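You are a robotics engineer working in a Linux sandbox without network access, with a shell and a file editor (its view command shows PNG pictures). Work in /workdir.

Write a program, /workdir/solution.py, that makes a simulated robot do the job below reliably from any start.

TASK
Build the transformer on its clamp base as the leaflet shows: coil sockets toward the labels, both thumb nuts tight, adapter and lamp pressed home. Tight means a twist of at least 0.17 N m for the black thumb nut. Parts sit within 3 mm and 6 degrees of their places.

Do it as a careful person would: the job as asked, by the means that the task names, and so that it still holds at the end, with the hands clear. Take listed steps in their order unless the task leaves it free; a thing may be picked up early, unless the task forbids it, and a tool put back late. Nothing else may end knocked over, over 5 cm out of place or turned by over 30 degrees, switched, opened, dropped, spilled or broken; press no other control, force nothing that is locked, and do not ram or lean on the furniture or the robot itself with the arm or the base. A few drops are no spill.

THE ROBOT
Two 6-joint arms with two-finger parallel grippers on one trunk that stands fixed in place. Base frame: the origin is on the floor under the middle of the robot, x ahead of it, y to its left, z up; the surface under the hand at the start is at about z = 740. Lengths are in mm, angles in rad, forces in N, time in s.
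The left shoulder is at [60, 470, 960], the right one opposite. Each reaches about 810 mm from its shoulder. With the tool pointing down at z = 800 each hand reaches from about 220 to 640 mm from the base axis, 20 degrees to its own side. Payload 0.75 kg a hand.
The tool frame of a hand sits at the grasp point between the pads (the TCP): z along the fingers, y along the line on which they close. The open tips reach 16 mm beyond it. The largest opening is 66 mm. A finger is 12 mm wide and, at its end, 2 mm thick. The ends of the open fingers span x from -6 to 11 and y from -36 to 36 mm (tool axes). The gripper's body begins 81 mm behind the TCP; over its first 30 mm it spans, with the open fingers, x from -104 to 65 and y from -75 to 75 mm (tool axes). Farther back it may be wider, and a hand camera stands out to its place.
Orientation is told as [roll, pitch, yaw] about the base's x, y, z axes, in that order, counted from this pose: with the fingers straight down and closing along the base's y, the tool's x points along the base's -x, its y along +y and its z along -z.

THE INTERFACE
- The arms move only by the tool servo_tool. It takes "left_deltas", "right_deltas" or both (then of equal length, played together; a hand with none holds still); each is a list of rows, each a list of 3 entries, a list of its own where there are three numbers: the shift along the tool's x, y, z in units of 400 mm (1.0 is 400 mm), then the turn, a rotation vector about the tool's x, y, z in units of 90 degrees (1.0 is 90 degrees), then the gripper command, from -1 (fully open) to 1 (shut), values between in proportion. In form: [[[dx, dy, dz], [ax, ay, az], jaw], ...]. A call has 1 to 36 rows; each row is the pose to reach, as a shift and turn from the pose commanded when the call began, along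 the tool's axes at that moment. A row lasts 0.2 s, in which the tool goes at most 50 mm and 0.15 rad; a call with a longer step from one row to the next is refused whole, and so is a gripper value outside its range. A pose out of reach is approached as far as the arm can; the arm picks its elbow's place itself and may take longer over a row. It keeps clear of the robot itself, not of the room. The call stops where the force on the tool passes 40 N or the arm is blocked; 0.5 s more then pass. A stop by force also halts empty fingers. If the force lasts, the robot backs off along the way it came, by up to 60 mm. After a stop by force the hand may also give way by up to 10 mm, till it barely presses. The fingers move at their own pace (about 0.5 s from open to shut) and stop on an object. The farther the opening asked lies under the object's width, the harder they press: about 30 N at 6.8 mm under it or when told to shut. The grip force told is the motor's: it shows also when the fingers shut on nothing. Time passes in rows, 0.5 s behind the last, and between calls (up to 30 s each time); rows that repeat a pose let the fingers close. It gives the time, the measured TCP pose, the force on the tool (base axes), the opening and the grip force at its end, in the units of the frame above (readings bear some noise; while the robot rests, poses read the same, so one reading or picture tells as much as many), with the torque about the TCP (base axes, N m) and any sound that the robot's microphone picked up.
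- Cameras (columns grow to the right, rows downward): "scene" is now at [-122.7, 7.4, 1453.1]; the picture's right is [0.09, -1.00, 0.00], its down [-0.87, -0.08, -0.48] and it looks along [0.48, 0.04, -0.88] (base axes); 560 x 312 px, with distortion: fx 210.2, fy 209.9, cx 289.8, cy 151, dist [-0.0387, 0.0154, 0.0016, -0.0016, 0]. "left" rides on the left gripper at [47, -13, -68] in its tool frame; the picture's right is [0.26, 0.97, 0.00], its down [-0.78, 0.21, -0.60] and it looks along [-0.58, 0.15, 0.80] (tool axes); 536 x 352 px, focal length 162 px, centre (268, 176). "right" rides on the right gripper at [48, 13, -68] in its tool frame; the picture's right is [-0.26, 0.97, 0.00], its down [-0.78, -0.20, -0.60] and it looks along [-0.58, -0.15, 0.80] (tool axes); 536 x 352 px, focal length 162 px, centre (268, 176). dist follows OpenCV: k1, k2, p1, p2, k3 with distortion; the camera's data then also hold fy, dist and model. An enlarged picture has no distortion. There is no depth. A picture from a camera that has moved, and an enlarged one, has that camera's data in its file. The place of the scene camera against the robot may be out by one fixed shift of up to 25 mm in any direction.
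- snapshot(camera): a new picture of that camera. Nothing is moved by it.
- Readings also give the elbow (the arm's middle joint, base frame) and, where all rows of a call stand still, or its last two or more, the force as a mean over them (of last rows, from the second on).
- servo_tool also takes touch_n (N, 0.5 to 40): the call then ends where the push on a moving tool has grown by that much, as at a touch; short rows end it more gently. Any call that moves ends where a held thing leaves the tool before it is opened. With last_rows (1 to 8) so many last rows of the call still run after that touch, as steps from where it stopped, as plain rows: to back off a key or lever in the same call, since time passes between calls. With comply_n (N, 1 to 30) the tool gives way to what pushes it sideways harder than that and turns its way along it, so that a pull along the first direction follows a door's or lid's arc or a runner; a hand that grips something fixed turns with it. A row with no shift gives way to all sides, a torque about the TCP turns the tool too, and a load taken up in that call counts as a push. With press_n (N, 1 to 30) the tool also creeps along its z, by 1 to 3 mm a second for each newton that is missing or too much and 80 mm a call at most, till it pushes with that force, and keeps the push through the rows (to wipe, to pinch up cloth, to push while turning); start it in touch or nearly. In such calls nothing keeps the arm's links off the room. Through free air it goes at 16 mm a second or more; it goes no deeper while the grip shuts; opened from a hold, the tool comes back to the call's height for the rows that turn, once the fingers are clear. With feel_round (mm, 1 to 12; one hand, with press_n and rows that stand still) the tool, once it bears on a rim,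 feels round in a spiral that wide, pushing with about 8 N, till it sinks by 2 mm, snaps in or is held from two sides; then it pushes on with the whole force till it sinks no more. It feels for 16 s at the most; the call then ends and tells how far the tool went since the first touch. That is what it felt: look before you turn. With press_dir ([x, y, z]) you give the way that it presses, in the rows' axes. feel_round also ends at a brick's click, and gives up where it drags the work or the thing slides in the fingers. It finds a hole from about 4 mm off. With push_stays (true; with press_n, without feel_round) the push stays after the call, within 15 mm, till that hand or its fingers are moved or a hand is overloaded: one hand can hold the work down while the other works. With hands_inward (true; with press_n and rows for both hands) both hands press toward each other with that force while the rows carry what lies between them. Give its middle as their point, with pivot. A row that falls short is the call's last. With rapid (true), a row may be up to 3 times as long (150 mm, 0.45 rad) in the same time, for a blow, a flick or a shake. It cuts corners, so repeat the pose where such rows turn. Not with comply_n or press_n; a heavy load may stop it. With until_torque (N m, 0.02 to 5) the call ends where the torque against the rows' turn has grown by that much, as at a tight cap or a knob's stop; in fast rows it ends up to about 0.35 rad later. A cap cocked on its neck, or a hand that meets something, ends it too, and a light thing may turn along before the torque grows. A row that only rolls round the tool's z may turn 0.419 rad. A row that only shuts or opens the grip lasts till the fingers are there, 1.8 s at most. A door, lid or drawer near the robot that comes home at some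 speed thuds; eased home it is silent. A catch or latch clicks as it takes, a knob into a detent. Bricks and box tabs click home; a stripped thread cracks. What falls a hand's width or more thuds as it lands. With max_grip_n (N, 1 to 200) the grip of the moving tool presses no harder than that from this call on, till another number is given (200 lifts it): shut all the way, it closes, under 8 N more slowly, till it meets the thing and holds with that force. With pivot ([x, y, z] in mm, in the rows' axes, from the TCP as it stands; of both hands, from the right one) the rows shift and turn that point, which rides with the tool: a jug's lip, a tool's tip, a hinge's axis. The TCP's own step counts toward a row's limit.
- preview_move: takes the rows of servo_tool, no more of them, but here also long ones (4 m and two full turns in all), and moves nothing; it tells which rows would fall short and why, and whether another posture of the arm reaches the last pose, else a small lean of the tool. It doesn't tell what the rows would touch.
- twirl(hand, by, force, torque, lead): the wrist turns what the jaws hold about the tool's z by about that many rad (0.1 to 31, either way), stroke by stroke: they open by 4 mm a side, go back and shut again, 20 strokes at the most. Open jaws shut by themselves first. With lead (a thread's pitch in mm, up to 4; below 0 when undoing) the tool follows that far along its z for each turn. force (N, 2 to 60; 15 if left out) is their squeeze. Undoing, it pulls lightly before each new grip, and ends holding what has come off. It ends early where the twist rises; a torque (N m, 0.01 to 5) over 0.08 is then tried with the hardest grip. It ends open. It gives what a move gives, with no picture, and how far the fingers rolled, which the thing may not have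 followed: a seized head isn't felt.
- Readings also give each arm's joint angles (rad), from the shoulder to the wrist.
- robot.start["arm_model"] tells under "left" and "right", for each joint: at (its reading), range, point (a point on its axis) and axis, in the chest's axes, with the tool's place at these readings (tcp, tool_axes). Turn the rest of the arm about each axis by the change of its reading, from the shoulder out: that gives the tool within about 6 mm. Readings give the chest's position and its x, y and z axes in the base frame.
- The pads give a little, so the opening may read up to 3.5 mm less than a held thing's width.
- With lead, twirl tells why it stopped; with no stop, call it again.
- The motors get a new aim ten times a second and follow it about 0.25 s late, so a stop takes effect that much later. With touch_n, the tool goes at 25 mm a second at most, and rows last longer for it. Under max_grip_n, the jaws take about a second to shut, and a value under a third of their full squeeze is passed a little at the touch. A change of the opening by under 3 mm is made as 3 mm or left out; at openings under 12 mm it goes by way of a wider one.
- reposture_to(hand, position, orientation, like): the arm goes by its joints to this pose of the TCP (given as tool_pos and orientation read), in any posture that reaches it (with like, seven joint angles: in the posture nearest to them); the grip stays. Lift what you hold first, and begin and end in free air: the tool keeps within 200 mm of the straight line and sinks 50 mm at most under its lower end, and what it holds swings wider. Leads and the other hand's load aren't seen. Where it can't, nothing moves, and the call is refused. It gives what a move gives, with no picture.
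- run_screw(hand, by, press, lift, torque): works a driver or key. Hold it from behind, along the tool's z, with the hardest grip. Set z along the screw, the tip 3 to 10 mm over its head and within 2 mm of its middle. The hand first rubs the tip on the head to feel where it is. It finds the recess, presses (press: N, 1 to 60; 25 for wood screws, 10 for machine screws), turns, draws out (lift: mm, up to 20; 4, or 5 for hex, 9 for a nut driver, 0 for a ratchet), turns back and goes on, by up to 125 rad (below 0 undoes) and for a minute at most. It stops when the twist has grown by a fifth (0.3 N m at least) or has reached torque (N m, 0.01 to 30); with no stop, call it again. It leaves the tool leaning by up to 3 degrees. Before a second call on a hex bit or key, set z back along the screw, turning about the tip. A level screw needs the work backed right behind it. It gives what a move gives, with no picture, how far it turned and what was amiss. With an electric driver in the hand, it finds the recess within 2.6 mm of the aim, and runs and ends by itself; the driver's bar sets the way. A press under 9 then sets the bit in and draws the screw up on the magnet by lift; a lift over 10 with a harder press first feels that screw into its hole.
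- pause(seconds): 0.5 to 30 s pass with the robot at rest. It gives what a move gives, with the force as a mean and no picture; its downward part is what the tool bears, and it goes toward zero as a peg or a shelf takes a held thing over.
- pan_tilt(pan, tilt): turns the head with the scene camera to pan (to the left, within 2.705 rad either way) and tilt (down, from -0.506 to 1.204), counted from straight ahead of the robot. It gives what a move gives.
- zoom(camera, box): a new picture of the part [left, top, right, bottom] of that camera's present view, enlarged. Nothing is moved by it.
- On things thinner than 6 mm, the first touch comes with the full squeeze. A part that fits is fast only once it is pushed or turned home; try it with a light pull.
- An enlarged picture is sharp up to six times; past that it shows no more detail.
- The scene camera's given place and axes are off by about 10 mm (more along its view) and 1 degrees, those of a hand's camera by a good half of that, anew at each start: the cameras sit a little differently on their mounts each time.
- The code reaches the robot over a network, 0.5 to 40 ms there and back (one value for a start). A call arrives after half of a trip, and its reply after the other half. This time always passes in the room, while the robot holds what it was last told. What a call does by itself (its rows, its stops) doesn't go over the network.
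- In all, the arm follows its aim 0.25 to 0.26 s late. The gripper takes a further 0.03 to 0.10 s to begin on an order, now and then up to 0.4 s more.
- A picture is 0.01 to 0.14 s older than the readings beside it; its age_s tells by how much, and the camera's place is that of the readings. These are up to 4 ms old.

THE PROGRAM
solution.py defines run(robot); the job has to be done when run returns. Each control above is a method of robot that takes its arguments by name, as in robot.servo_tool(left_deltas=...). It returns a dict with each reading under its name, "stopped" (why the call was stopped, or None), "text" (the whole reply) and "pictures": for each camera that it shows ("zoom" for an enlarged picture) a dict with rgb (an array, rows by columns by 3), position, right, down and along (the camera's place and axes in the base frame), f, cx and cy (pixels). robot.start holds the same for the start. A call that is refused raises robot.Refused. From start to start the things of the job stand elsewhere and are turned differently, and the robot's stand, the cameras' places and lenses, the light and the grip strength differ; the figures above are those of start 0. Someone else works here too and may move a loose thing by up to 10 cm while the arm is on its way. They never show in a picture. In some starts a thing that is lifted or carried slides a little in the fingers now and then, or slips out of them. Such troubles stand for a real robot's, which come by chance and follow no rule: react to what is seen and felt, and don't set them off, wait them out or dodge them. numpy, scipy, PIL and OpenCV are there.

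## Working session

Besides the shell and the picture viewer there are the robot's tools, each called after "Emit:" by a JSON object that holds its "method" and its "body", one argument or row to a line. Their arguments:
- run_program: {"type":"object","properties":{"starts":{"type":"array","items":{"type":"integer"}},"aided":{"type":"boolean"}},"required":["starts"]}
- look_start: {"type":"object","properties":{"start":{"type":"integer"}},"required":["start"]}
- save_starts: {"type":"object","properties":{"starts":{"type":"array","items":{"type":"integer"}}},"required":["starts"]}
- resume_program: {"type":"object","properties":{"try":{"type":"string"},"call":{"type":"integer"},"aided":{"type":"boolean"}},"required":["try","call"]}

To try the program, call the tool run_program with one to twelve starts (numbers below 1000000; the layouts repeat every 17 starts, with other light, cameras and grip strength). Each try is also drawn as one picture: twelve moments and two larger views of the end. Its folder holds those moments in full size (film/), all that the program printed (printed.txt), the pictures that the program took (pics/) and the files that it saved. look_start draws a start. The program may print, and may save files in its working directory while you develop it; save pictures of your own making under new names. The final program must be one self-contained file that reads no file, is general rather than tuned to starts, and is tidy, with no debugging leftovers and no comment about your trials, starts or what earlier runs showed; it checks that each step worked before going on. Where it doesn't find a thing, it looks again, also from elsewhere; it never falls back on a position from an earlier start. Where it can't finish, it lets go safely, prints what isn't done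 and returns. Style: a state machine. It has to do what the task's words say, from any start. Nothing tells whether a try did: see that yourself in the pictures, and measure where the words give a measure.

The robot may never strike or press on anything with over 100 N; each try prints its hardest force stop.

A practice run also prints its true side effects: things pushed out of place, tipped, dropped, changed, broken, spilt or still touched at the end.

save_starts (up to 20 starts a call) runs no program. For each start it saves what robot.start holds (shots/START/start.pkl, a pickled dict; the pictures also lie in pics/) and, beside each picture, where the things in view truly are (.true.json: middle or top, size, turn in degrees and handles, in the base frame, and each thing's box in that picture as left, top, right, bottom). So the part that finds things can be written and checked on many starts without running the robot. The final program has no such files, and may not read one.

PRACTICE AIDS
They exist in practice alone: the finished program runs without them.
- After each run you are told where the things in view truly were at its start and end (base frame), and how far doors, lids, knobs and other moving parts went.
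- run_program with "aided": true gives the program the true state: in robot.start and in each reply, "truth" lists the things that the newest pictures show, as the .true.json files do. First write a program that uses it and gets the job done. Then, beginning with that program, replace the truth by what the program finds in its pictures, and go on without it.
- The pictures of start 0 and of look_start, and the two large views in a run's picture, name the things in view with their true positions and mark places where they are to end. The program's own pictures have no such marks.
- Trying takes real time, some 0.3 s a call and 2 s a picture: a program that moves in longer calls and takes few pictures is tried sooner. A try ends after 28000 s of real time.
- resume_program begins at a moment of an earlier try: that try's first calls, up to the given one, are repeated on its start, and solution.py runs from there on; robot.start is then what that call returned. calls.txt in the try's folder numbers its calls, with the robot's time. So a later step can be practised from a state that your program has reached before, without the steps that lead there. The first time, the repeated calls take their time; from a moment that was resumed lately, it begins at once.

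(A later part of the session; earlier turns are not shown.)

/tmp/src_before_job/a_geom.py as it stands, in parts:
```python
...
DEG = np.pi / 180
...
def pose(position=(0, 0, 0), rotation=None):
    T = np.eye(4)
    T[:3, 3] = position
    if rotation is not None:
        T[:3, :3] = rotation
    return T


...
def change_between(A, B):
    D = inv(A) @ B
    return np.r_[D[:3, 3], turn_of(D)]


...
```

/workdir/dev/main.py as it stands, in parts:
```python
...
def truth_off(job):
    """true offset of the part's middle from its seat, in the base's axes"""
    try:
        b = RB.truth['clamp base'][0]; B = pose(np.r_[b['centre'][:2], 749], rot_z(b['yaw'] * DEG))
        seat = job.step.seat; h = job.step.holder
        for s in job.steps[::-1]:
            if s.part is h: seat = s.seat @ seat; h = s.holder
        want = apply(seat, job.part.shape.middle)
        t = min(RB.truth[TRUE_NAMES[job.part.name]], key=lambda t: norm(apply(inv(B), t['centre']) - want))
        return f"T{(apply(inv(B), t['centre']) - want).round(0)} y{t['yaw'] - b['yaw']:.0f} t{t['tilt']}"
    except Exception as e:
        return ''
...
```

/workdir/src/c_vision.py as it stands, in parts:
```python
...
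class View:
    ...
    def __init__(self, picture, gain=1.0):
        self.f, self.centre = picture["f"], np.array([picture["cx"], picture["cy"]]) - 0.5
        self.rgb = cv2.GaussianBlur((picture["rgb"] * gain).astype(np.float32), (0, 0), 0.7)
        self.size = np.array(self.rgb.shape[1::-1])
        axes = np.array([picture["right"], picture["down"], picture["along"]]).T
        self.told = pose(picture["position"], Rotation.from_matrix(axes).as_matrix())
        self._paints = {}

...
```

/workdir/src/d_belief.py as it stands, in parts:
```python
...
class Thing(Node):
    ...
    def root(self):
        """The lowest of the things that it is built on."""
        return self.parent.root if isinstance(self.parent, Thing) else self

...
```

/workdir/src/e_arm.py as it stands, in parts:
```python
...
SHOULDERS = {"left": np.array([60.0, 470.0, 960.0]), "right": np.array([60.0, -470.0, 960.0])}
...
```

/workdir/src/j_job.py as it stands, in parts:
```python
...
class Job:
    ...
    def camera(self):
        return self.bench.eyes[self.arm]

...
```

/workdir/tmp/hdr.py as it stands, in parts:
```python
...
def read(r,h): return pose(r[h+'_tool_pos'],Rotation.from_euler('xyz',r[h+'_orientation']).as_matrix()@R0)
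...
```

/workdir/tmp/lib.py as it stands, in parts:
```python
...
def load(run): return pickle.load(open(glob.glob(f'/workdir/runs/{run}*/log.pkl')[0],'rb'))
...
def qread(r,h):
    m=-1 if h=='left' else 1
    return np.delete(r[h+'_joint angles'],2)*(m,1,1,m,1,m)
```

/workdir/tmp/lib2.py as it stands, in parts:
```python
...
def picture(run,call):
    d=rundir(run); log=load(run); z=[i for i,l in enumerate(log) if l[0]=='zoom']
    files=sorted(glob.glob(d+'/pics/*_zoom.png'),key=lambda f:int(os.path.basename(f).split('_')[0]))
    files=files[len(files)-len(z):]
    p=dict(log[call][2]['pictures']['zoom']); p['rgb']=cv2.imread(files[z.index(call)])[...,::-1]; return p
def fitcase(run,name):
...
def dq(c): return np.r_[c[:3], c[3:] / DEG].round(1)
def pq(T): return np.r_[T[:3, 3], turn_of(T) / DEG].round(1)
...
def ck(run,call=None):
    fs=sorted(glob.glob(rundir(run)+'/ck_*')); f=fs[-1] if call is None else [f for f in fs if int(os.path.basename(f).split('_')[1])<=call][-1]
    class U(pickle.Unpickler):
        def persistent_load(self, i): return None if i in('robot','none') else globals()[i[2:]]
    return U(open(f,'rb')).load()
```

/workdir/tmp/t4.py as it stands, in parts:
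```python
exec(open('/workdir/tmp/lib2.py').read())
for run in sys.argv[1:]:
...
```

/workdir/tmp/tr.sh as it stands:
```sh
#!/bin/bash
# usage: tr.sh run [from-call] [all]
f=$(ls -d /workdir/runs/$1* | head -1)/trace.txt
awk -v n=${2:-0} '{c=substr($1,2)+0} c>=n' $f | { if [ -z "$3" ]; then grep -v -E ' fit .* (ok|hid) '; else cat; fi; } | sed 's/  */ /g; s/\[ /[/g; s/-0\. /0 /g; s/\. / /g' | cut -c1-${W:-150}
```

```bash
cd /workdir && cat tmp/lib.py | head -20; cat > tmp/t1.py <<'E'
exec(open('/workdir/tmp/lib2.py').read())
for run in ('030_start0','030_start2','030_start7','030_start9'):
    for call in (36,None):
        try: job=ck(run,call if call is None else 40)
        except Exception as e: print(run,e); continue
        b=job.bench; print(run,call,'base',pq(b.base.place),'head',pq(b.head.node.place)[:3])
        for a in b.arms:
            print('  ',a.side,'root',dq(change_between(pose(SHOULDERS[a.side]),a.root.place)),'joints',(a.joints.offsets/DEG).round(1),'cam',dq(change_between(a.CAMERAS[a.side],a.camera.local)))
    log=load(run); print('  told head',log[0][2]['pictures']['scene']['position'], [t['centre'] for t in log[0][2]['truth'] if t['name']=='clamp base'])
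E
python tmp/t1.py
```

```text
import sys,time,pickle,glob,json; sys.path.insert(0,'/workdir')
for f in sorted(glob.glob('/workdir/src/*.py')): exec(compile(open(f).read(),f,'exec'))
from tools import *
np.set_printoptions(precision=2,suppress=True,linewidth=200)
def load(run): return pickle.load(open(glob.glob(f'/workdir/runs/{run}*/log.pkl')[0],'rb'))
def told(r,h): return pose(np.array(r[h+'_tool_pos'])-SHOULDERS[h],Rotation.from_euler('xyz',r[h+'_orientation']).as_matrix()@TOOL_DOWN)
def qread(r,h):
    m=-1 if h=='left' else 1
    return np.delete(r[h+'_joint angles'],2)*(m,1,1,m,1,m)
030_start0 36 base [448.2  71.2 749.    0.   -0.  -89.6] head [ -95.8    4.  1454.7]
   left root [-0.5  1.4  0.7  0.   0.2  0. ] joints [ 0.5 -0.1 -0.5 -1.4 -0.   0.4] cam [-4.4 -4.1 12.3 -0.5  0.5 -0.8]
   right root [ 1.9  0.5  2.2 -0.2  0.1 -0. ] joints [-0.3  0.4 -1.   0.7  0.9 -3.3] cam [ 0.8 -0.7  5.6 -1.2 -0.4  1.2]
030_start0 None base [438.5  56.  750.6  -0.2   0.1 -94.4] head [ -95.1    8.1 1452.8]
   left root [-1.   2.3  0.6  0.   0.4  0. ] joints [ 0.4 -0.2 -0.3 -1.1 -0.5  0.6] cam [-4.  -3.4 11.6 -0.4  0.5 -0.7]
   right root [ 1.   0.6  4.1 -0.3  0.1 -0. ] joints [-0.3  0.3 -0.2  0.8 -0.2 -3.5] cam [ 1.5  0.5  5.1 -0.8 -1.   1.4]
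  told head [-122.7    7.4 1453.1] [[445.0, 70.0, 813.0]]
030_start2 36 base [516.3  22.9 749.    0.   -0.  -89.6] head [-103.3   -3.1 1464.6]
   left root [ 9.  -3.   2.6  0.1  0.1  0.1] joints [ 0.7  0.7 -1.1  1.   0.1  2.8] cam [ -3.3  -4.6 -11.6  -0.1   0.5  -0.1]
   right root [ 8.8 -0.5  1.2 -0.   0.1  0. ] joints [ 0.4  0.7 -1.1 -0.9 -2.4 -4.4] cam [ 4.1  0.  -3.5 -0.3 -0.9  0.1]
030_start2 None base [516.3  23.6 749.1   0.   -0.  -89.4] head [-103.3   -5.1 1465.7]
   left root [11.4 -3.6  1.5 -0.1  0.2  0. ] joints [ 0.6  0.6 -0.7  1.2 -0.1  2.3] cam [ -3.3  -3.8 -12.3   0.2   0.5   0.2]
   right root [ 9.2 -1.   1.  -0.   0.1  0. ] joints [ 0.4  0.7 -1.1 -0.9 -2.4 -4.6] cam [ 4.1  0.  -3.5 -0.3 -0.9  0.1]
  told head [-100.1  -24.3 1480.6] [[495.0, 20.0, 813.0]]
030_start7 36 base [449.5  62.6 749.    0.   -0.  -90. ] head [ -97.7    0.9 1443.8]
   left root [ 5.  -4.   2.3 -0.   0.1  0. ] joints [ 0.6  1.  -0.9 -0.5  2.1 -0.1] cam [-2.3 -1.9 -4.5 -0.3 -0.3  0.3]
   right root [-1.5 -0.7  0.1  0.   0.1 -0. ] joints [-0.6 -0.2 -0.  -0.6  0.1  1.1] cam [ 2.3 -0.5 -8.5 -0.3 -0.4  0.7]
030_start7 None base [439.3  56.9 749.2   0.   -0.  -97.9] head [ -92.4    3.7 1445.9]
   left root [12.7 -3.3  2.3  0.   0.1  0. ] joints [ 0.   0.   0.6 -0.4  1.4 -0.4] cam [-1.9 -1.6 -5.3 -0.3 -0.4  0.1]
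   right root [-4.  -2.8  1.1 -0.   0.2 -0. ] joints [-0.3  0.5 -0.7 -0.8 -0.3  1.5] cam [ 2.2 -0.1 -9.2 -0.2 -0.4  0.8]
  told head [-126.6   23.7 1452.4] [[445.0, 70.0, 813.0]]
030_start9 36 base [445.3  58.6 748.8   0.   -0.  -90.6] head [-105.     7.5 1452.1]
   left root [ 2.  -2.8  1.5  0.3  0.2  0. ] joints [ 0.   0.5 -1.2 -1.8  0.8 -1.8] cam [-1.4  4.  -5.4 -0.9  0.9 -0.9]
   right root [ 0.3  0.2  1.2  0.1  0.1 -0. ] joints [-0.7 -0.5  0.5  2.   2.1 -0.4] cam [-0.7 -2.5 12.7 -1.8  1.1  1.5]
030_start9 None base [ 406.1  -22.   750.    -0.2    0.3 -105.7] head [-101.5   11.4 1451. ]
   left root [ 5.7 -2.8  1.2  0.1  0.2  0. ] joints [ 0.1 -0.2  0.2 -1.5 -0.3 -1.6] cam [-1.8  5.5 -6.3 -0.4  1.2 -1. ]
   right root [-3.8 -5.6  3.3 -0.2 -0.1 -0.1] joints [-1.   0.1  0.3  1.9 -0.9 -2.2] cam [ 1.8  0.4 12.1  0.1 -0.6  1.5]
  told head [-117.6   31.3 1462.4] [[445.0, 70.0, 813.0]]
```

```bash
cd /workdir && cat > tmp/t2.py <<'E'
exec(open('/workdir/tmp/lib2.py').read())
run,a,b,h=sys.argv[1],int(sys.argv[2]),int(sys.argv[3]),sys.argv[4]
log=load(run)
for i in range(a,b):
    n,k,r,_=log[i]
    if n in('zoom','snapshot'): continue
    print(i,n[:6],len(k.get(h+'_deltas',[])),np.array(r[h+'_tool_pos']).round(0),'q',qread(r,h).round(2),'F',np.round(r[h+'_ft_force']),'w',r[h+'_gripper_width'],(r['stopped'] or '')[28:60],r.get('heard') or '')
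E
python tmp/t2.py 030_start2 84 125 left
```

```text
84 servo_ 25 [500. 134. 942.] q [-0.78  0.55  1.24  0.4   1.13  1.73] F [-11.  10.  -2.] w 25.6  
85 servo_ 6 [487.  58. 903.] q [-0.9   0.7   1.12  0.46  1.05  2.01] F [-10.  13.  -0.] w 25.6  
86 servo_ 3 [487.  58. 903.] q [-0.9   0.7   1.12  0.46  1.05  2.01] F [-1.  3. -1.] w 65.7  
88 servo_ 3 [487.  58. 904.] q [-0.9   0.7   1.12  0.46  1.05  2.01] F [ 4. -2. -0.] w 29.6  
89 servo_ 5 [489.  59. 862.] q [-0.9   0.75  1.17  0.49  0.96  1.96] F [ 2. -3.  4.] w 29.6  
92 servo_ 4 [489.  60. 842.] q [-0.89  0.78  1.18  0.51  0.92  1.94] F [ 1. -4.  4.] w 29.6  
94 servo_ 4 [490.  60. 826.] q [-0.89  0.81  1.19  0.52  0.9   1.92] F [ 2. -3.  4.] w 29.6  
96 servo_ 3 [489.  59. 826.] q [-0.89  0.81  1.19  0.52  0.89  1.92] F [-1. -0.  1.] w 19.8  
97 servo_ 6 [487.  58. 835.] q [-0.9   0.8   1.15  0.49  0.95  1.96] F [ 13. -17. -25.] w 19.8  
99 servo_ 4 [484.  57. 840.] q [-0.9   0.8   1.14  0.48  0.98  1.98] F [-1.  4. -3.] w 19.8 : the force on the tool passed i 
100 servo_ 5 [485.  57. 849.] q [-0.9   0.8   1.1   0.47  1.03  2.02] F [-4.  6. -3.] w 19.8 : the force on the tool passed i 
101 servo_ 4 [485.  61. 850.] q [-0.9   0.8   1.1   0.47  1.05  2.03] F [ 14. -16. -22.] w 19.8  
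102 repost 0 [486.  61. 851.] q [-0.9   0.8   1.1   0.48  1.05  2.03] F [-1.  2. -9.] w 19.8  
105 servo_ 36 [484.  63. 878.] q [-0.9   0.8   1.    0.44  1.19  2.13] F [-4.  4. -4.] w 19.8 : the arm was blocked; the comma 
106 servo_ 4 [486.  63. 891.] q [-0.9   0.8   0.96  0.45  1.24  2.15] F [ 10. -12. -18.] w 19.8  
107 repost 0 [487.  63. 894.] q [-0.9   0.8   0.95  0.45  1.24  2.15] F [ 0. -1. -6.] w 19.8  
110 servo_ 34 [485.  66. 929.] q [-0.9   0.8   0.83  0.42  1.4   2.19] F [-0.  2. -3.] w 19.8 : the force on the tool passed i 
111 servo_ 4 [488.  64. 946.] q [-0.9   0.8   0.78  0.43  1.43  2.22] F [  9. -12. -16.] w 19.8  
112 repost 0 [488.  65. 947.] q [-0.9   0.8   0.78  0.43  1.43  2.22] F [ -6.   7. -10.] w 19.8  
115 servo_ 31 [475.  80. 940.] q [-0.89  0.8   0.78  0.39  1.52  2.  ] F [-6.  9. -5.] w 19.8 : the force on the tool passed i 
116 servo_ 3 [478.  78. 954.] q [-0.89  0.79  0.74  0.4   1.54  2.02] F [ 20. -23.  -9.] w 19.8  
117 repost 0 [478.  78. 956.] q [-0.89  0.79  0.74  0.4   1.55  2.03] F [-10.  12. -11.] w 19.8  
118 servo_ 10 [298.   4. 831.] q [-1.25  0.8   1.14  0.41  1.32  1.54] F [ 1. -4. -1.] w 19.8  
119 servo_ 5 [297.   4. 818.] q [-1.25  0.82  1.16  0.42  1.29  1.52] F [ 2. -3. -1.] w 19.8  
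120 servo_ 3 [298.   4. 818.] q [-1.25  0.82  1.16  0.42  1.29  1.51] F [-1.  2. -4.] w 25.6  
121 servo_ 6 [298.   3. 856.] q [-1.25  0.77  1.13  0.41  1.36  1.54] F [-0. -1. -5.] w 25.6  
122 servo_ 25 [ 308.  451. 1076.] q [-0.09 -0.36  1.89  0.01  1.62  0.08] F [10. -1.  4.] w 25.6  
123 servo_ 4 [ 285.  466. 1078.] q [ 0.   -0.44  1.94 -0.02  1.64 -0.03] F [10. -0.  4.] w 25.6  
```

```bash
cd /workdir && W=150 tmp/tr.sh 030_start7 | grep -v -E '== | off \[|width' | awk '/off seat/{n++; if(n%6) next} {print}' | sed -n 13,150p
```

```text
[15 10s] locate scene thumb nut 1.58 [573.5 -163.9 757 0.3 8.6 -0.1] 0.74
[36 59s] core left at [325.2 237.7 784 -1.1 0 165.5] grasp [-35 -4.5 31.4 -123.4 -123.4 -8.1] rest False
[50 74s] in hand [-0.4 0 0.1 -0.3 -0.1 0.2]
[69 95s] off seat [0.4 0.6 -1.6 -0.1 0 0.1] F [3.7, -4.4, 7.1] T[0 1 0.] y180 t0
[72 98s] released [0.3 0.5 -0.9 0.1 0 0.2] T[0 0 0.] y180 t0
[76 106s] check core 0.6 [0.2 0.3 -1.2 0 0.1 -0.1] T[0 0 0.] y180 t0
[76 106s] blue coil right at [429.7 -162.3 771 -0.1 -0.1 85.5] grasp [-4.5 0 25.4 179.6 0 11.8] rest [330 2.5 771 0 0 0 ]
[91 128s] in hand [-0.3 -0.2 0.4 0 0.2 0 ]
[100 145s] blue coil left at [330.4 2.1 770.9 0.1 0.6 -0.2] grasp [-4.5 0 25.4 179.6 0 11.8] rest False
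[117 171s] in hand [0 0.1 0.1 0 -0.2 0.1]
[136 193s] off seat [0.4 0.7 -0.3 0.1 0.1 -0.2] F [3.0, -1.0, 7.1] T[1 2 0.] y0 t1
[139 196s] released [0.4 0.8 -0.6 0.2 -1.1 -0.1] T[1 2 0.] y0 t1
[142 202s] check blue coil 0.65 [0.5 0.8 -0.7 0.4 -0.9 -0.2] T[1 2 0.] y0 t1
[142 202s] red coil right at [446.8 -100.6 771 -0.1 0.1 -90.1] grasp [7.7 0 23 0 -150 0 ] rest False
[157 221s] in hand [0.7 -0.1 -0.3 0.2 0 -0.4]
[175 236s] off seat [0 0.8 -0.3 0.2 0.6 -0.3] F [-12.0, -11.3, 3.6] T[0 2 0.] y0 t1
[178 239s] released [-0.3 0.8 -0.1 0.2 0.7 -0.3] T[0 2 0.] y0 t1
[181 251s] check red coil 0.63 [-0.5 0.7 0 0.3 0.8 -0.1] T[0 2 0.] y0 t1
[181 251s] yoke left at [274.5 58.4 750 0 0 95.2] grasp [-4.5 0 9.4 179.6 0 11.8] rest False
[190 261s] fit l yoke NO n111 s0.48 v1.00 m32 [0.8 -0.3 -1.7 -0.1 -2.8 -0.1]
[190 261s] SETBACK yoke it is not where it was
[201 267s] yoke left at [274.1 58.1 749.9 -2.5 -0.1 94.4] grasp [-3.2 0 9.9 180 0 0 ] rest False
[210 279s] fit l yoke NO n114 s0.41 v1.00 m33 [0.9 -0.6 -2.4 0.4 -2.7 -0.2]
[210 279s] SETBACK yoke it is not where it was
[221 286s] yoke left at [274.3 58.2 749.8 -1.6 -0.2 94.8] grasp [-3.2 0 9.9 180 0 0 ] rest False
[235 302s] in hand [-0.7 -0.1 2.4 -1 -1.3 0.4]
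[253 314s] released [-0.2 -1.3 -1.3 -0.1 -2.3 -0.2] T[0 -1 0.] y180 t90
[256 319s] check yoke 0.76 [-0.6 -1.2 -1 1 -1.2 -0.1] T[0 -1 0.] y180 t90
[256 319s] bar left at [523.4 260.9 763.8 1.3 -1.2 -89.8] grasp [3.2 0 9.9 0 180 0 ] rest False
[270 334s] in hand [1.7 -0.1 -1 0.9 0.3 0 ]
[273 338s] off seat [-0.5 -0.9 37.8 0.2 0.2 -0.3] F [2.9, -2.1, 3.3] T[-1 -1 39.] y0 t3
[291 349s] released [-0.5 -0.2 -0.2 0.7 -0.1 0.1] T[0 0 0.] y0 t0
[294 354s] check yoke 0.71 [-0.5 -1.3 -0.4 0.3 -0.2 0.4] bar 0.76 [0.2 -0.6 -0.5 0.7 0.3 0.3] T[0 0 0.] y0 t0
[294 354s] thumb nut right at [572.2 -147.8 756.4 0.1 1.3 0.3] grasp [-6.7 0 9.9 176.5 0 35.1] rest [325 0 756.5 0 0 100 ]
[311 381s] in hand [1.2 -0.2 -0.7 -0.1 -0.7 0 ]
[320 400s] thumb nut left at [325.8 1.7 756.5 0.5 0.5 101 ] grasp [1.6 2.8 11.9 -90 155.9 0 ] rest False
[336 424s] in hand [0.3 0.1 0 0.3 0.1 0 ]
[339 429s] off seat [0.7 1 30.5 0.2 -0.1 0 ] F [2.7, -2.6, 4.4] T[1 1 32.] y45 t1
[357 440s] released [-0.6 0.3 4.6 0.2 -0.6 0 ] T[0 0 6.] y46 t0
[370 457s] stroke twist 0.03 22.6 h 4.8 T[0 0 6.] y184 t0
[382 470s] stroke twist 0.06 22.6 h 4.2 T[0 0 4.] y-41 t0
[396 484s] stroke twist 0.04 22.8 h 3.4 T[0 0 4.] y94 t0
[412 499s] stroke twist 0.06 22.6 h 2.6 T[0 0 4.] y230 t0
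[422 511s] stroke twist 0.02 22.6 h 2.4 T[0 0 4.] y6 t0
[447 530s] tighten [0.09 0.06 0.07 0.07 0.03 0.1 0.03 0.08 0.01 0.07 0.01 0.02 0.06 -0.03] 22.2 None h 1.3 T[0 1 2.] y210 t0
[469 546s] tighten [0.02 0.06 0.01 0.05 0.05 0.07 0.09 0.08 0.06 0.03 0.03 -0.01 0.02 0.05] 23.8 None h 0.7 T[0 0 2.] y49 t0
[489 563s] tighten [0.08 0.04 0.09 0.05 0.07 0.07 0.05 0.05 0.09 0.04 0.12 0.01 0.07 0.08] 22.3 None h 0.5 T[0 1 2.] y255 t0
[513 581s] tighten [0.02 0.04 0.04 -0.01 0.01 0.05 0.02 0.02 0.05 0.03 0.1 0.09 0.05 0.03] 23.8 None h -0.2 T[0 0 2.] y94 t0
[535 598s] tighten [0.06 0.1 0 0.1 0.1 0.03 0.09 0.02 0.09 0.1 0.03 0.06 0.02 0.03] 22.3 None h -0.6 T[0 0 0.] y-60 t0
[555 614s] tighten [0.04 -0.01 0.03 0.05 0.08 0.04 0.05 0.03 0.04 0.04 0.09 0.09 0.03 0.03] 23.8 None h -1.1 T[0 0 0.] y139 t0
[579 632s] tighten [0.08 0.1 0.08 0.08 0.09 0.08 0.05 0.11 0.08 0.18 0.23 0.25 0.33 0.34 0.38 0.41] 22.3 None h -1.6 T[0 0 0.] y15 t0
[584 640s] check thumb nut 0.76 [-0.3 0.4 -1.7 0.8 0.8 0 ] T[0 0 0.] y15 t0
[584 640s] thumb nut right at [346.4 -175.7 756.5 0 0 8.2] grasp [4.9 2.8 10.7 42.8 -159.8 5.6] rest False
[599 658s] in hand [1 -0.1 0.9 0 1 0 ]
[602 665s] off seat [-0.8 1.8 30 -0.1 0 0 ] F [2.2, 2.0, 4.3] T[-1 1 30.] y48 t1
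[620 675s] released [-0.2 0.2 4.7 -0.1 0 0 ] T[0 0 6.] y48 t0
[633 696s] stroke twist 0.05 22.8 h 4.5 T[0 0 6.] y184 t0
[650 712s] stroke twist 0.02 22.8 h 3.8 T[0 0 4.] y-42 t0
[660 726s] stroke twist 0.07 22.8 h 3.3 T[0 0 4.] y93 t0
[674 740s] stroke twist -0.0 23.6 h 2.6 T[0 0 4.] y229 t0
[706 764s] tighten [0.04 0.02 0.06 0 0.05 0.03 0.11 0.1 0.08 0.1 0.09 0.1 0.05 0.05] 22.6 None h 1.7 T[0 0 4.] y76 t0
[726 780s] tighten [0.03 0.04 0.07 0.07 0.04 0.03 0.05 0.07 0.06 0.06 0.03 0.06 0.06 0.05] 24.0 None h 1.3 T[0 0 2.] y269 t0
[753 800s] tighten [0.05 0.07 0.05 0.03 0.06 0.06 0.04 0.07 0.07 0.11 0.08 0.08 0.08 0.08] 22.8 None h 0.9 T[0 -1 2.] y120 t0
[777 819s] tighten [0.01 0.05 0.04 0.04 0.04 0.06 0.08 0.07 0.05 0.05 0.1 0.09 0.08 0.03] 23.4 None h 0.5 T[0 -1 2.] y-50 t0
[797 835s] tighten [0.03 0.02 0.03 0.04 0.01 0.07 0.05 0.09 0.04 0.1 0.07 -0.02 0.09 0.05] 22.6 None h 0.1 T[0 -1 2.] y162 t0
[817 852s] tighten [0.02 0.07 0.07 0.05 0.05 0.04 0.03 0.05 0.07 0.07 0.08 0.07 0.05 0.08] 22.5 None h -0.2 T[0 -1 0.] y-12 t0
[839 869s] tighten [0.02 0.06 0.04 0.02 0.08 0.05 0.06 0.06 0.05 0.09 0.05 0.06 0.06 0.07] 23.6 None h -0.7 T[0 0 0.] y177 t0
[861 886s] tighten [0.02 0.05 0.04 0.05 0.05 0.06 0.07 0.08 0.03 0.07 0.05 0.08 0.16 0.25] 22.5 None h -1.1 T[0 -1 0.] y32 t0
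[871 895s] tighten [0.09 0.07 0.3 0.35 0.44 0.42] 22.6 None h -1.5 T[0 -1 0.] y17 t0
[883 905s] locate scene thumb nut 1.11 [445.9 -18.6 870.6 0 0 -91.2] 0.7
[892 905s] locate scene thumb nut 1.13 [445.9 -18.7 870.7 0 0 -91.3] 0.71
[901 905s] locate scene thumb nut 1.12 [446 -18.8 870.7 0 0 -91.3] 0.7
[910 905s] locate scene thumb nut 1.13 [446.1 -18.8 870.7 0 0 -91.3] 0.71
[919 905s] locate scene thumb nut 1.11 [446.2 -18.9 876.2 0 0 -91.4] 0.7
[919 905s] thumb nut right at [441.1 -19 874.8 -0.7 1 -95.7] grasp [5.7 0 10.7 0 -165 0 ] rest False
[932 940s] SETBACK thumb nut the right arm was stopped: stopped in row 6 (right hand): the held thing left the tool; the commanded pose is now the mea
[944 947s] locate scene thumb nut 1.11 [443 -20.6 870.7 0 0 -92.4] 0.71
[953 947s] locate scene thumb nut 1.09 [442.8 -20.8 876.2 0 0 -92.6] 0.69
[953 947s] thumb nut right at [437.7 -20.9 874.7 -0.7 1.5 -97.3] grasp [5.7 0 10.7 0 -165 0 ] rest False
[966 969s] SETBACK thumb nut the right arm was stopped: stopped in row 6 (right hand): the held thing left the tool; the commanded pose is now the mea
[978 976s] locate scene thumb nut 1.14 [440.4 -21.6 870.7 0 0 -93.4] 0.75
[987 976s] locate scene thumb nut 1.15 [440.3 -21.7 870.7 0 0 -93.5] 0.75
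[996 976s] locate scene thumb nut 1.13 [440.3 -21.7 870.7 0 0 -93.6] 0.73
[1005 976s] locate scene thumb nut 1.14 [440.3 -21.8 876.2 0 0 -93.6] 0.75
[1005 976s] thumb nut right at [435.7 -22 874.3 -0.7 1.3 -97.2] grasp [-0.3 0.5 12.4 -148.4 85.7 19.5] rest False
[1018 1006s] SETBACK thumb nut the right arm was stopped: stopped in row 6 (right hand): the held thing left the tool; the commanded pose is now the m
[1030 1013s] locate scene thumb nut 1.1 [435.1 -22.6 870.7 0 0 -95.3] 0.73
[1039 1013s] locate scene thumb nut 1.13 [434.7 -22.7 870.7 0 0 -95.5] 0.75
[1048 1013s] locate scene thumb nut 1.08 [434.8 -22.8 876.2 0 0 -95.5] 0.71
[1048 1013s] thumb nut right at [429.9 -22.9 874.7 -0.1 1.7 -96.7] grasp [-0.3 0.5 12.4 -148.4 85.7 19.5] rest False
[1062 1034s] in hand [-1.8 -0.1 -8 0.1 2.4 -0.1]
[1062 1034s] SETBACK thumb nut no free path for the right arm
[1063 1036s] SETBACK thumb nut the right arm was stopped: stopped in row 3 (right hand): the held thing left the tool; the commanded pose is now the m
[1075 1043s] locate scene thumb nut 1.11 [428.5 -24.1 870.7 0 0 -97.6] 0.73
[1084 1043s] locate scene thumb nut 1.13 [428 -24.2 870.7 0 0 -97.8] 0.74
[1093 1043s] locate scene thumb nut 1.12 [427.9 -24.3 876.2 0 0 -97.9] 0.72
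[1093 1043s] thumb nut right at [423.3 -24.4 874.4 -0.1 1.3 -97.7] grasp [-0.3 0.5 12.4 -148.4 85.7 19.5] rest False
[1106 1065s] SETBACK thumb nut the right arm was stopped: stopped in row 6 (right hand): the held thing left the tool; the commanded pose is now the m
```

```bash
cd /workdir && cat src/b_parts.py | sed -n 60,182p; python - <<'E'
import json,glob,numpy as np
for s in range(17):
    f=glob.glob(f'/workdir/shots/{s}/pics/*scene.true.json')
    if not f: print(s,'none'); continue
    t=json.load(open(f[0])); t=t if isinstance(t,list) else t.get('things',t)
    o=[]
    for x in t:
        n=x['name']
        if any(k in n for k in('core','coil','yoke','clamp base','clamp bar')):
            c=x['centre']; o.append(f"{n.split()[0 if 'coil' in n else 1]} {c[0]:.0f},{c[1]:.0f} r{np.hypot(c[0]-60,abs(c[1])-470):.0f}")
    print(s,' | '.join(o))
E
```

```text
    grips += [((x, 0, -25), Z_AXIS, 20, 0.3) for x in (-8, 0, 8)] + [((0, 0, -22), Y_AXIS, 20, 0.5)]
    grips += [((side * LEG_X, 0, 0), Y_AXIS, 20, 0.5) for side in SIDES]
    return Kind(Shape(solids), ["iron"], [LEVEL, rot_x(90 * DEG), rot_y(90 * DEG), rot_x(np.pi)],
                HALF_TURN, grips, weight=5.8, balance=(0, 0, -6.6))


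def make_yoke():
    twins = [rot_x(k * 90 * DEG) @ twin for k in range(4) for twin in HALF_TURN]
    grips = [((x, 0, 0), axis, 20, 0) for x in (-24, -12, 0, 12, 24) for axis in (Y_AXIS, Z_AXIS)]
    return Kind(Shape([box((-45, 45), (-10, 10), (-10, 10), "iron", 0.5)]), ["iron"],
                [LEVEL, rot_y(90 * DEG)], twins, grips, weight=2.8)


def make_bar():
    marks = [(circle(side * POST_X, 0, 5 * face, 3.75, 16), face * UP, "steel", "white")
             for side in SIDES for face in SIDES]
    marks += [(rectangle((-92, 92), (-11, 11), 5 * face), face * UP, "white", "steel") for face in SIDES]
    grips = [((x, 0, 0), axis, width, abs(x) / 60)
             for x in (-36, -18, 0, 18, 36) for axis, width in ((Y_AXIS, 22), (Z_AXIS, 10))]
    return Kind(Shape([box((-92, 92), (-11, 11), (-5, 5), "steel", 0.5)], marks), ["white"],
                [LEVEL, rot_x(90 * DEG)], BRICK_TURNS, grips, weight=1.1)


def make_coil(colour):
    bore = (10.75, 10.75)
    solids = frame((23, 23), bore, (18.8, 22), colour) + frame((23, 23), bore, (-22, -18.8), colour)
    solids += frame((21.4, 21.4), bore, (-18.8, 18.8), "copper")
    solids += [box((-23, 23), (-48, -23.2), (-22, 0.5), colour, 0.7)]
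    marks = [(circle(side * PIN_X, SOCKET_Y, 0.5, radius, 16), UP, inside, outside) for side in SIDES
             for radius, inside, outside in ((2.35, "black", "white"), (3.7, "white", colour))]
    grips = [((0, y, z), X_AXIS, 46, cost) for y, z, cost in ((-4, 16, 0), (-4, 5, 0), (-35, -9, 0.3))]
    grips += [((0, 0, 16), Y_AXIS, 46, 0), ((0, 0, 12), Y_AXIS, 46, 0)]
    grips += [((x, y, 0), Z_AXIS, 44, 0.3) for x, y in ((-16, 0), (16, 0), (0, 16))]
    rests = [LEVEL, rot_x(np.pi), rot_y(90 * DEG), rot_y(-90 * DEG), rot_x(-90 * DEG), rot_x(90 * DEG)]
    return Kind(Shape(solids, marks), [colour, "copper"], rests, [LEVEL], grips, weight=1.2, balance=(0, -4, -1))


def make_module(colour, head):
    solids = [box((-17, 17), (-8.5, 8.5), (-11, 11), colour, 1.2)] + head
    solids += [lathe(side * PIN_X, 0, [(-26, 0.8), (-24.5, 1.9), (-11, 1.9)], "steel", 12) for side in SIDES]
    grips = [((0, 0, z), X_AXIS, 34, abs(z) / 20) for z in (0, 3)] + [((0, 0, 3), Y_AXIS, 17, 0.3)]
    return Kind(Shape(solids, step=1), [colour], [rot_x(90 * DEG), rot_y(90 * DEG)], HALF_TURN, grips, weight=0.2)


def make_adapter():
    return make_module("iron", [lathe(0, 0, [(11, 6), (14, 6)], "steel"),
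                                 lathe(0, 0, [(14, 4.8), (25.3, 4.8)], "steel")])


def make_lamp():
    bulb = [(23 + 6.1 * np.sin(a), 6.1 * np.cos(a)) for a in np.linspace(-1.2, 1.2, 6)]
    return make_module("white", [lathe(0, 0, [(11, 5), (17, 5)], "steel"), lathe(0, 0, bulb, "bulb", 12)])


def make_nut():
    solids = [lathe(0, 0, [(-3.5, 12.3), (7.5, 12.3)], "iron", 24), lathe(0, 0, [(-7.5, 7), (-3.5, 7)], "iron", 12)]
    marks = [(circle(0, 0, 7.5 * face, 3.35, 16), face * UP, "steel", "iron") for face in SIDES]
    twins = [rot_z(k * 30 * DEG) for k in range(12)]
    grips = [((0, 0, 2), twin[:, 0], 24.4, 0) for twin in twins[:6]]
    return Kind(Shape(solids, marks, step=1), ["iron"], [LEVEL, rot_x(np.pi), rot_x(90 * DEG)], twins, grips, weight=0.1)


BOARD, LEAFLET, BASE = make_board(), make_leaflet(), make_base()
CORE, YOKE, BAR, NUT = make_core(), make_yoke(), make_bar(), make_nut()
BLUE_COIL, RED_COIL, ADAPTER, LAMP = make_coil("blue"), make_coil("red"), make_adapter(), make_lamp()
HOLDER_SLOTS = [pose((x, 90, 31)) for x in (209, 261)]
STORAGE = {BAR: [pose((-195, 87, 15))], ADAPTER: HOLDER_SLOTS, LAMP: HOLDER_SLOTS}  # on the board


# ---------------------------------------------------------------------------
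# The hand, in tool axes
# ---------------------------------------------------------------------------

FULL_OPENING = 66.0
FINGERTIP = np.array([3.2, 0.0, 16.4])
# Cross-sections of a finger: z, half width inside, half width outside, inner y, outer y.
FINGER_SECTIONS = np.array([(16.4, 4.95, 4.95, 0.33, 1.65), (-48, 27.9, 18.4, 6.4, 29.4), (-78, 26, 24, 6.4, 30)])


def finger_section(z, side, opening):
    inner, outer, near, far = (np.interp(-z, -FINGER_SECTIONS[:, 0], column) for column in FINGER_SECTIONS.T[1:])
    return np.array([(FINGERTIP[0] + x, side * (opening / 2 + y), z)
                     for x, y in ((-inner, near), (inner, near), (outer, far), (-outer, far))])


@functools.lru_cache(32)
def fingers(opening):
    """The fingers as the hand's camera sees them."""
    solids = []
    for side in SIDES:
        tip, slim, wide, root = (finger_section(z, side, opening) for z in (16.4, -20, -48, -78))
        knuckle = [(3 + 26 * np.cos(a), side * (opening / 2 + y), -54 + 26 * np.sin(a))
                   for a in np.arange(12) * 30 * DEG for y in (7, 30)]
        solids += [Solid(np.vstack([tip, slim]), "finger"), Solid(np.vstack([slim, wide])),
                   Solid(np.vstack([root, knuckle]))]
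    return Shape(solids, step=0.8)


HAND_BODY = Shape([box((-17, 31), (-76, 76), (-101, -77)), box((-41, 35), (-35, 35), (-220, -101)),
                   box((-116, -41), (-21, 21), (-141, -99)), box((31, 64), (-26, 26), (-101, -66))])
LIMB = Shape([box((-35, 35), (-35, 35), (-30, 330))])


def box_skin(x, y, z, step=12.5):
    """Points on the faces of a box, but for the face toward the wrist."""
    grid = np.array(list(itertools.product(*(np.linspace(a, b, int(np.ceil((b - a) / step)) + 1) for a, b in (x, y, z)))))
    return grid[np.isin(grid[:, 0], x) | np.isin(grid[:, 1], y) | (grid[:, 2] == z[1])]


@functools.lru_cache(64)
def hand_skin(side, opening):
    """Points on the hand, and the room in mm that each must keep."""
    parts = []
    for z in (16.4, 13, 9, 4, -2, -8, -15, -22, -30, -39, -48, -58, -68):
        for finger in SIDES:
            ring = finger_section(z, finger, opening)
            if z < 0:
                ring = np.vstack([ring, (ring + np.roll(ring, 1, 0))[1:] / 2])
            parts.append((ring, 1 if z > 0 else 3))
    camera_y = (-26, -6) if side == "left" else (6, 26)
    parts += [(box_skin((-17, 31), (-76, 76), (-101, -77)), 6), (box_skin((-41, 11), (-22, 22), (-136, -102), 17), 6),
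              (box_skin((-116, -41), (-21, 21), (-141, -99), 14), 6), (box_skin((42, 64), camera_y, (-96, -72)), 6)]
    return np.vstack([p for p, _ in parts]), np.concatenate([np.full(len(p), room) for p, room in parts])
0 core 450,265 r441 | yoke 334,255 r348 | bar 522,265 r505 | blue 432,-180 r472 | red 437,-98 r530 | base 445,70 r555
1 core 308,-2 r530 | yoke 640,185 r646 | bar 572,215 r572 | blue 482,-230 r485 | red 355,-307 r337 | base 495,20 r626
2 core 500,215 r509 | yoke 323,224 r360 | bar 572,215 r572 | blue 469,-227 r476 | red 635,-190 r640 | base 495,20 r626
3 core 613,-40 r701 | yoke 408,176 r456 | bar 522,165 r554 | blue 432,-280 r418 | red 655,-188 r658 | base 445,-30 r585
4 core 617,148 r643 | yoke 412,285 r398 | bar 522,265 r505 | blue 432,-180 r472 | red 432,-95 r528 | base 445,70 r555
5 core 400,315 r374 | yoke 275,347 r248 | bar 472,315 r440 | blue 382,-130 r468 | red 382,-45 r533 | base 395,120 r484
6 core 431,292 r411 | yoke 326,249 r346 | bar 522,265 r505 | blue 432,-180 r472 | red 480,-94 r564 | base 445,70 r555
7 core 324,245 r347 | yoke 273,64 r458 | bar 522,265 r505 | blue 441,-156 r494 | red 432,-95 r528 | base 445,70 r555
8 core 452,256 r447 | yoke 301,202 r360 | bar 522,265 r505 | blue 412,-173 r461 | red 433,-95 r529 | base 445,70 r555
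9 core 450,265 r441 | yoke 333,288 r328 | bar 522,265 r505 | blue 432,-180 r472 | red 608,-130 r645 | base 445,70 r555
10 core 634,253 r614 | yoke 490,316 r457 | bar 572,315 r535 | blue 476,-127 r539 | red 482,-45 r599 | base 495,120 r558
11 core 566,278 r541 | yoke 303,257 r323 | bar 522,265 r505 | blue 433,-180 r472 | red 592,-210 r592 | base 445,70 r555
12 core 471,265 r459 | yoke 375,265 r376 | bar 522,265 r505 | blue 433,-180 r472 | red 474,-95 r559 | base 445,70 r555
13 core 450,265 r441 | yoke 314,242 r341 | bar 522,265 r505 | blue 417,-158 r474 | red 542,-271 r521 | base 445,70 r555
14 core 305,121 r426 | yoke 598,86 r661 | bar 522,165 r554 | blue 432,-280 r418 | red 589,-309 r553 | base 445,-30 r585
15 core 620,308 r583 | yoke 397,285 r384 | bar 522,265 r505 | blue 411,-174 r459 | red 362,-92 r484 | base 445,70 r555
16 core 524,212 r531 | yoke 397,241 r407 | bar 572,215 r572 | blue 448,-210 r467 | red 636,-240 r620 | base 495,20 r626
```

```bash
cd /workdir && W=160 tmp/tr.sh 030_start9 | grep -v -E '== | off \[|width' | awk '/thumb nut (left|right)/{f=1} f' | cut -c1-150 | sed -n 1,105p
```

```text
[280 342s] thumb nut right at [505.6 -100.4 756.5 0 0 8.7] grasp [0 -6.7 9.9 -114.9 -114.9 -22.9] rest [345 25 756.5 0 0 -60 ]
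[284 357s] fit r thumb nut NO n1 s0.01 v1.00 m0 [-0.9 -0.8 0 0 0 0.2]
[286 357s] locate right thumb nut 1.28 [442.7 -89.5 756.5 0 0 10 ] 0.6
[286 357s] thumb nut right at [441.7 -87.5 756.5 -0.1 0.2 6.1] grasp [0 -4.7 11.3 -100.8 100.8 41.8] rest False
[301 376s] in hand [-2.2 0.7 1.5 1.6 0.2 -0.6]
[304 382s] off seat [-0.3 -0.5 29.9 -0.5 0.3 0 ] F [-12.2, -19.9, -0.3] T[6 -3 34.] y134 t1
[306 384s] fit r base NO n19 s0.29 v0.36 m6 [2.4 0 2.6 0 -0.2 -0.2]
[307 384s] off seat [0.1 -0.8 22.8 -0.2 0.1 0 ] F [2.2, 3.2, 4.1] T[7 -3 26.] y134 t1
[310 385s] off seat [3.5 0.2 14.9 0.5 -0.6 0 ] F [-5.1, -10.0, 2.5] T[7 -3 18.] y134 t2
[313 386s] off seat [1.4 -1.3 15.2 -0.5 -0.4 0 ] F [-15.6, -25.4, -1.2] T[5 -4 18.] y135 t2
[316 388s] off seat [-0.1 0.2 11.5 0 0.2 0 ] F [3.0, 3.5, 5.3] T[3 -2 14.] y134 t1
[319 389s] off seat [-1.6 1.2 11.6 0.6 0.9 0 ] F [9.3, 14.3, 9.3] T[2 -2 14.] y133 t0
[319 389s] SETBACK thumb nut it does not go down
[326 393s] off seat [-0.9 1.7 31.7 0.3 -0.2 0 ] F [-15.7, -26.2, -1.8] T[3 -2 34.] y133 t1
[329 395s] off seat [-0.6 0.7 26.1 0 0.1 0 ] F [16.6, 29.6, -0.7] T[3 -3 28.] y133 t1
[332 396s] off seat [0 -0.1 21.1 0.2 0 0 ] F [16.5, 27.7, -0.6] T[4 -3 24.] y134 t1
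[335 398s] off seat [1 0.2 14.3 -0.1 -0.3 0 ] F [-9.1, -15.2, 2.8] T[4 -2 14.] y133 t1
[338 400s] off seat [-0.5 1.8 13 0.5 0.4 0 ] F [4.6, 7.3, 6.4] T[2 -1 14.] y133 t0
[338 400s] SETBACK thumb nut it has come down on the rim
[345 405s] off seat [1.7 0.5 30.9 0 -0.2 0 ] F [-14.6, -25.8, -2.1] T[6 -2 34.] y133 t1
[348 406s] off seat [1.2 0.2 23 0 -0.6 0 ] F [1.7, 1.3, 4.3] T[5 -3 24.] y133 t1
[351 408s] off seat [-0.4 -0.1 17.6 0.2 0.3 0 ] F [4.0, 7.7, 4.0] T[3 -3 18.] y133 t0
[354 409s] off seat [-0.2 0.4 16.8 0.1 0.1 0 ] F [-15.2, -25.3, -1.4] T[3 -3 20.] y133 t1
[357 410s] off seat [-0.1 1.2 12.7 0.3 0 0 ] F [4.1, 5.9, 5.6] T[3 -2 14.] y133 t1
[357 410s] SETBACK thumb nut it has come down on the rim
[369 426s] thumb nut left at [344.9 -114.1 756.4 1 -1.8 -170 ] grasp [0.4 -0.7 12.4 -144.1 83.2 28.7] rest False
[385 448s] in hand [-0.3 0 -0.5 -0.1 -0.2 0 ]
[388 453s] off seat [-0.1 1 29.7 0.1 1.9 0 ] F [2.1, -2.6, 4.9] T[-2 1 32.] y21 t2
[391 455s] off seat [0.1 0 23.6 0 0.4 0 ] F [13.7, -9.2, -1.1] T[-2 0 26.] y22 t1
[394 456s] off seat [-0.3 0.2 18.3 0.1 -0.2 0 ] F [0.9, -0.9, 4.2] T[-2 0 20.] y21 t0
[397 457s] off seat [-0.7 -0.1 16.1 -0.1 -0.1 0 ] F [1.0, 1.0, 4.6] T[-3 0 18.] y22 t1
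[400 459s] off seat [1.2 0.2 10.5 0.1 -0.2 0 ] F [2.6, -1.6, 5.6] T[-1 0 12.] y22 t1
[403 461s] off seat [1.4 -0.2 5.3 0 -0.1 0 ] F [2.7, 0.0, 5.4] T[-1 0 8.] y21 t1
[406 464s] released [0.5 0.2 3.6 0.6 -0.2 0 ] T[0 0 6.] y23 t0
[419 482s] stroke twist 0.03 24.2 h 4.8 T[0 0 6.] y154 t0
[431 495s] stroke twist 0.02 22.8 h 4.1 T[0 0 4.] y-82 t0
[443 508s] stroke twist 0.07 22.8 h 3.6 T[0 -1 4.] y51 t0
[455 520s] stroke twist 0.02 22.8 h 2.9 T[0 -1 4.] y185 t0
[469 534s] stroke twist 0.08 22.8 h 2.1 T[0 -1 2.] y-39 t0
[496 556s] tighten [0 0.05 0.07 0.09 0.04 0.06 0.06 0.03 0.06 0.06 0.06 0.07 0.05 -0.02] 22.1 None h 1.2 T[0 0 2.] y167 t0
[516 572s] tighten [0.04 -0.01 0.08 0.08 0.04 0.03 0.05 0.07 0.05 0.07 0.03 0.03 0.05 0.05] 23.8 None h 0.7 T[0 -1 2.] y5 t0
[536 588s] tighten [0.05 0.04 0.02 0.05 0.05 0.03 0.03 0.1 0.06 0.04 0.08 0.04 0.04 0.05] 22.1 None h 0.5 T[0 0 2.] y212 t0
[556 605s] tighten [0.06 0.06 0.07 0.04 0.08 0.05 0.07 0.11 0.05 0.06 0.09 0.09 0.03 0.03] 23.8 None h -0.0 T[0 0 1.] y50 t0
[576 622s] tighten [0.05 0.07 0.02 0.06 -0.02 0.1 0.05 0 0.02 0.03 0.06 0.03 0.08 0.04] 22.1 None h -0.4 T[0 0 0.] y256 t0
[596 637s] tighten [0.01 0.07 0.03 0.01 0.06 0.06 0.07 0.05 0.05 0.05 0.04 0.09 0.08 0.04] 23.8 None h -0.7 T[0 1 0.] y95 t0
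[612 651s] tighten [0.1 0.11 0.05 0.05 0.09 0.1 0.12 0.18 0.36 0.41] 22.3 None h -1.2 T[0 1 0.] y-1 t0
[617 658s] check thumb nut 0.74 [0 -0.1 -1.4 0.5 0.4 0 ] T[0 1 0.] y-1 t0
[617 658s] thumb nut right at [345.8 -175.9 756.5 -0.1 0 9.1] grasp [4.9 2.8 10.7 42.8 -159.8 5.6] rest False
[632 677s] in hand [0.1 -0.4 0.1 -0.4 -0.4 0 ]
[635 683s] off seat [-0.5 2 28.7 0.3 0.7 0 ] F [5.9, 5.1, 5.4] T[2 2 29.] y82 t3
[638 684s] off seat [0.4 -0.9 22 -0.2 0.1 0 ] F [-14.2, -14.4, -2.7] T[3 -1 22.] y82 t2
[641 686s] off seat [-0.1 0.3 20.2 0.1 0.1 0 ] F [-15.5, -16.8, -2.0] T[2 0 22.] y82 t2
[644 687s] off seat [-0.5 -0.3 15.6 0 0.1 0 ] F [-5.5, -5.6, 2.3] T[2 -1 16.] y82 t2
[647 689s] off seat [-1.2 0.3 11.3 0.2 0.4 0 ] F [4.2, 3.7, 5.3] T[1 0 12.] y82 t2
[650 690s] off seat [-1.4 0.2 4.8 0.2 -0.4 0 ] F [0.7, -0.5, 5.7] T[0 0 6.] y81 t0
[653 694s] released [-1.5 0.2 4.1 -0.1 -1.1 0 ] T[0 0 6.] y81 t0
[668 715s] stroke twist 0.03 22.8 h 4.0 T[1 0 5.] y226 t0
[678 729s] SETBACK thumb nut it is not between the fingers
[699 736s] locate scene thumb nut 1.25 [447.5 -17.8 870.5 0 0 -89.9] 0.76
[699 736s] thumb nut right at [451.6 -18.3 869.7 -0.4 -0.7 -94 ] grasp [-0.5 0.3 12.4 -168.8 45.2 22.2] rest False
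[713 760s] in hand [0.8 -0.4 -1.7 -0.9 -0.4 0.1]
[715 761s] fit r base NO n94 s0.16 v0.41 m8 [-1.8 -3.5 0.3 -0.3 0.3 -0.4]
[716 761s] fit s base JUMP n604 s0.75 v0.64 m509 [-6.2 -9.1 7.5 -4.1 0.2 -3 ]
[716 761s] off seat [-1.3 1.2 3.2 -0.3 2.5 0 ] F [-13.7, -9.5, -27.8] T[-5 0 18.] y-5 t4
[719 764s] off seat [1.2 -0.8 1.8 -0.2 -0.4 0 ] F [-11.1, -12.4, -18.5] T[-4 0 14.] y-8 t3
[721 766s] fit r base JUMP n230 s0.61 v0.37 m61 [-1.7 -4.7 7.1 -1.4 -0.4 -1.4]
[722 766s] fit s base JUMP n605 s0.71 v0.62 m46 [-0.9 -3 -0.2 -2 0 -0.3]
[722 766s] off seat [-1.9 2.4 0.7 -0.6 2.5 0 ] F [-15.1, -15.6, -28.0] T[-8 0 26.] y-6 t7
[723 767s] SETBACK thumb nut the right arm was stopped: stopped in row 4 (right hand): the force on the tool passed its limit at 40 N (the readings ar
[724 770s] SETBACK thumb nut the right arm was stopped: stopped in row 7 (right hand): the arm was blocked; the commanded pose is now the measured one
[736 777s] fit s base JUMP n557 s0.64 v0.72 m458 [-4.2 -7.2 -9.6 6.7 -0.1 -1.4]
[736 777s] locate scene thumb nut 1.24 [426.2 -39.3 872.2 -0.2 0 -96 ] 0.77
[736 777s] thumb nut right at [429.2 -39.9 871.5 -0.2 -0.3 -96.9] grasp [4.5 0 11.4 0 -172.5 0 ] rest False
[749 796s] SETBACK thumb nut the right arm was stopped: stopped in row 6 (right hand): the held thing left the tool; the commanded pose is now the mea
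[761 804s] locate scene thumb nut 1.22 [423.8 -40.1 872.1 -0.2 0 -96.7] 0.77
[761 804s] thumb nut right at [427 -40.7 871.1 -0.5 -0.4 -96.6] grasp [4.5 0 11.4 0 -172.5 0 ] rest False
[774 822s] SETBACK thumb nut the right arm was stopped: stopped in row 6 (right hand): the held thing left the tool; the commanded pose is now the mea
[786 830s] locate scene thumb nut 1.21 [421 -40.6 872 -0.2 0 -97.5] 0.76
[786 830s] thumb nut right at [424.3 -41.3 870.9 -0.2 -1.3 -98.7] grasp [-1.9 0 12.2 -179.6 0 11.8] rest False
[800 848s] in hand [1.3 -0.3 -2 -0.5 -1.4 0.1]
[802 850s] fit r base JUMP n195 s0.72 v0.29 m39 [-1.7 -7.3 -0.3 0.1 -0.3 -0.6]
[803 850s] off seat [0.7 0 3.2 0 0.6 0 ] F [16.4, 18.0, -12.1] T[0 0 4.] y-53 t0
[805 852s] fit r base NO n168 s0.48 v0.32 m91 [-2.6 -6.7 9.4 -1.2 0.1 -1.9]
[806 852s] fit s base JUMP n591 s0.69 v0.63 m418 [-3.7 -6.8 7 -4.7 0.9 -1.4]
[806 852s] off seat [1.2 0.2 4.9 -0.5 3.2 0 ] F [-11.1, -10.7, -24.9] T[-6 -1 20.] y-52 t5
[809 854s] off seat [0.4 -0.5 4.2 -0.1 0 0 ] F [-19.1, -25.2, -21.3] T[-6 0 20.] y-54 t5
[810 856s] SETBACK thumb nut the right arm was stopped: stopped in row 4 (right hand): the force on the tool passed its limit at 40 N (the readings ar
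[811 858s] SETBACK thumb nut the right arm was stopped: stopped in row 5 (right hand): the held thing left the tool; the commanded pose is now the mea
[822 864s] fit s base JUMP n566 s0.70 v0.67 m262 [-1.6 0 -6.8 4.8 -0.3 -0.4]
[822 864s] locate scene thumb nut 1.2 [410.6 -56.3 872.3 -0.4 0.3 -100.1] 0.76
[822 864s] thumb nut right at [413.3 -57 871.2 -0.3 -1.4 -100.4] grasp [-3.2 0 11.9 180 0 0 ] rest False
[835 882s] SETBACK thumb nut the right arm was stopped: stopped in row 6 (right hand): the held thing left the tool; the commanded pose is now the mea
[847 889s] locate scene thumb nut 1.2 [408.4 -56.6 872.2 -0.4 0.3 -100.9] 0.76
[847 889s] thumb nut right at [410.9 -57.2 871.1 -0.5 -0.7 -98.6] grasp [-3.2 0 11.9 180 0 0 ] rest False
[861 907s] in hand [1.5 -0.2 -3.1 -0.2 -2.9 0 ]
[864 912s] fit s base JUMP n547 s0.69 v0.62 m599 [0.6 -14.8 1.9 -1.3 0 1.2]
[864 912s] off seat [-0.9 -0.2 2.7 1.5 -1.4 0 ] F [21.3, 19.3, -6.3] T[-2 0 8.] y199 t1
[867 914s] off seat [-2.2 -3 7.5 -0.8 0.1 0 ] F [-6.5, -5.8, -24.9] T[-4 1 14.] y203 t3
[868 916s] SETBACK thumb nut the right arm was stopped: stopped in row 4 (right hand): the held thing left the tool; the commanded pose is now the mea
[879 921s] locate scene thumb nut 1.17 [403.3 -68.2 877 -1.5 -1.1 -101.6] 0.77
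[879 921s] thumb nut right at [404.3 -71.5 875 -1.3 -0.5 -103.4] grasp [-3.2 0 11.9 180 0 0 ] rest False
[893 940s] in hand [2.8 -0.3 -3.1 -0.6 -2.6 0 ]
[895 942s] fit r base JUMP n183 s0.73 v0.26 m74 [-1 -10.1 5.4 -1.4 -0.9 -1.2]
[896 942s] off seat [-1.8 2 3 -1.3 0 0 ] F [10.2, 11.2, -11.6] T[-5 -1 16.] y171 t4
[898 945s] fit r base JUMP n180 s0.73 v0.25 m33 [-1.8 -1.4 2.1 -0.4 0 -1.8]
```

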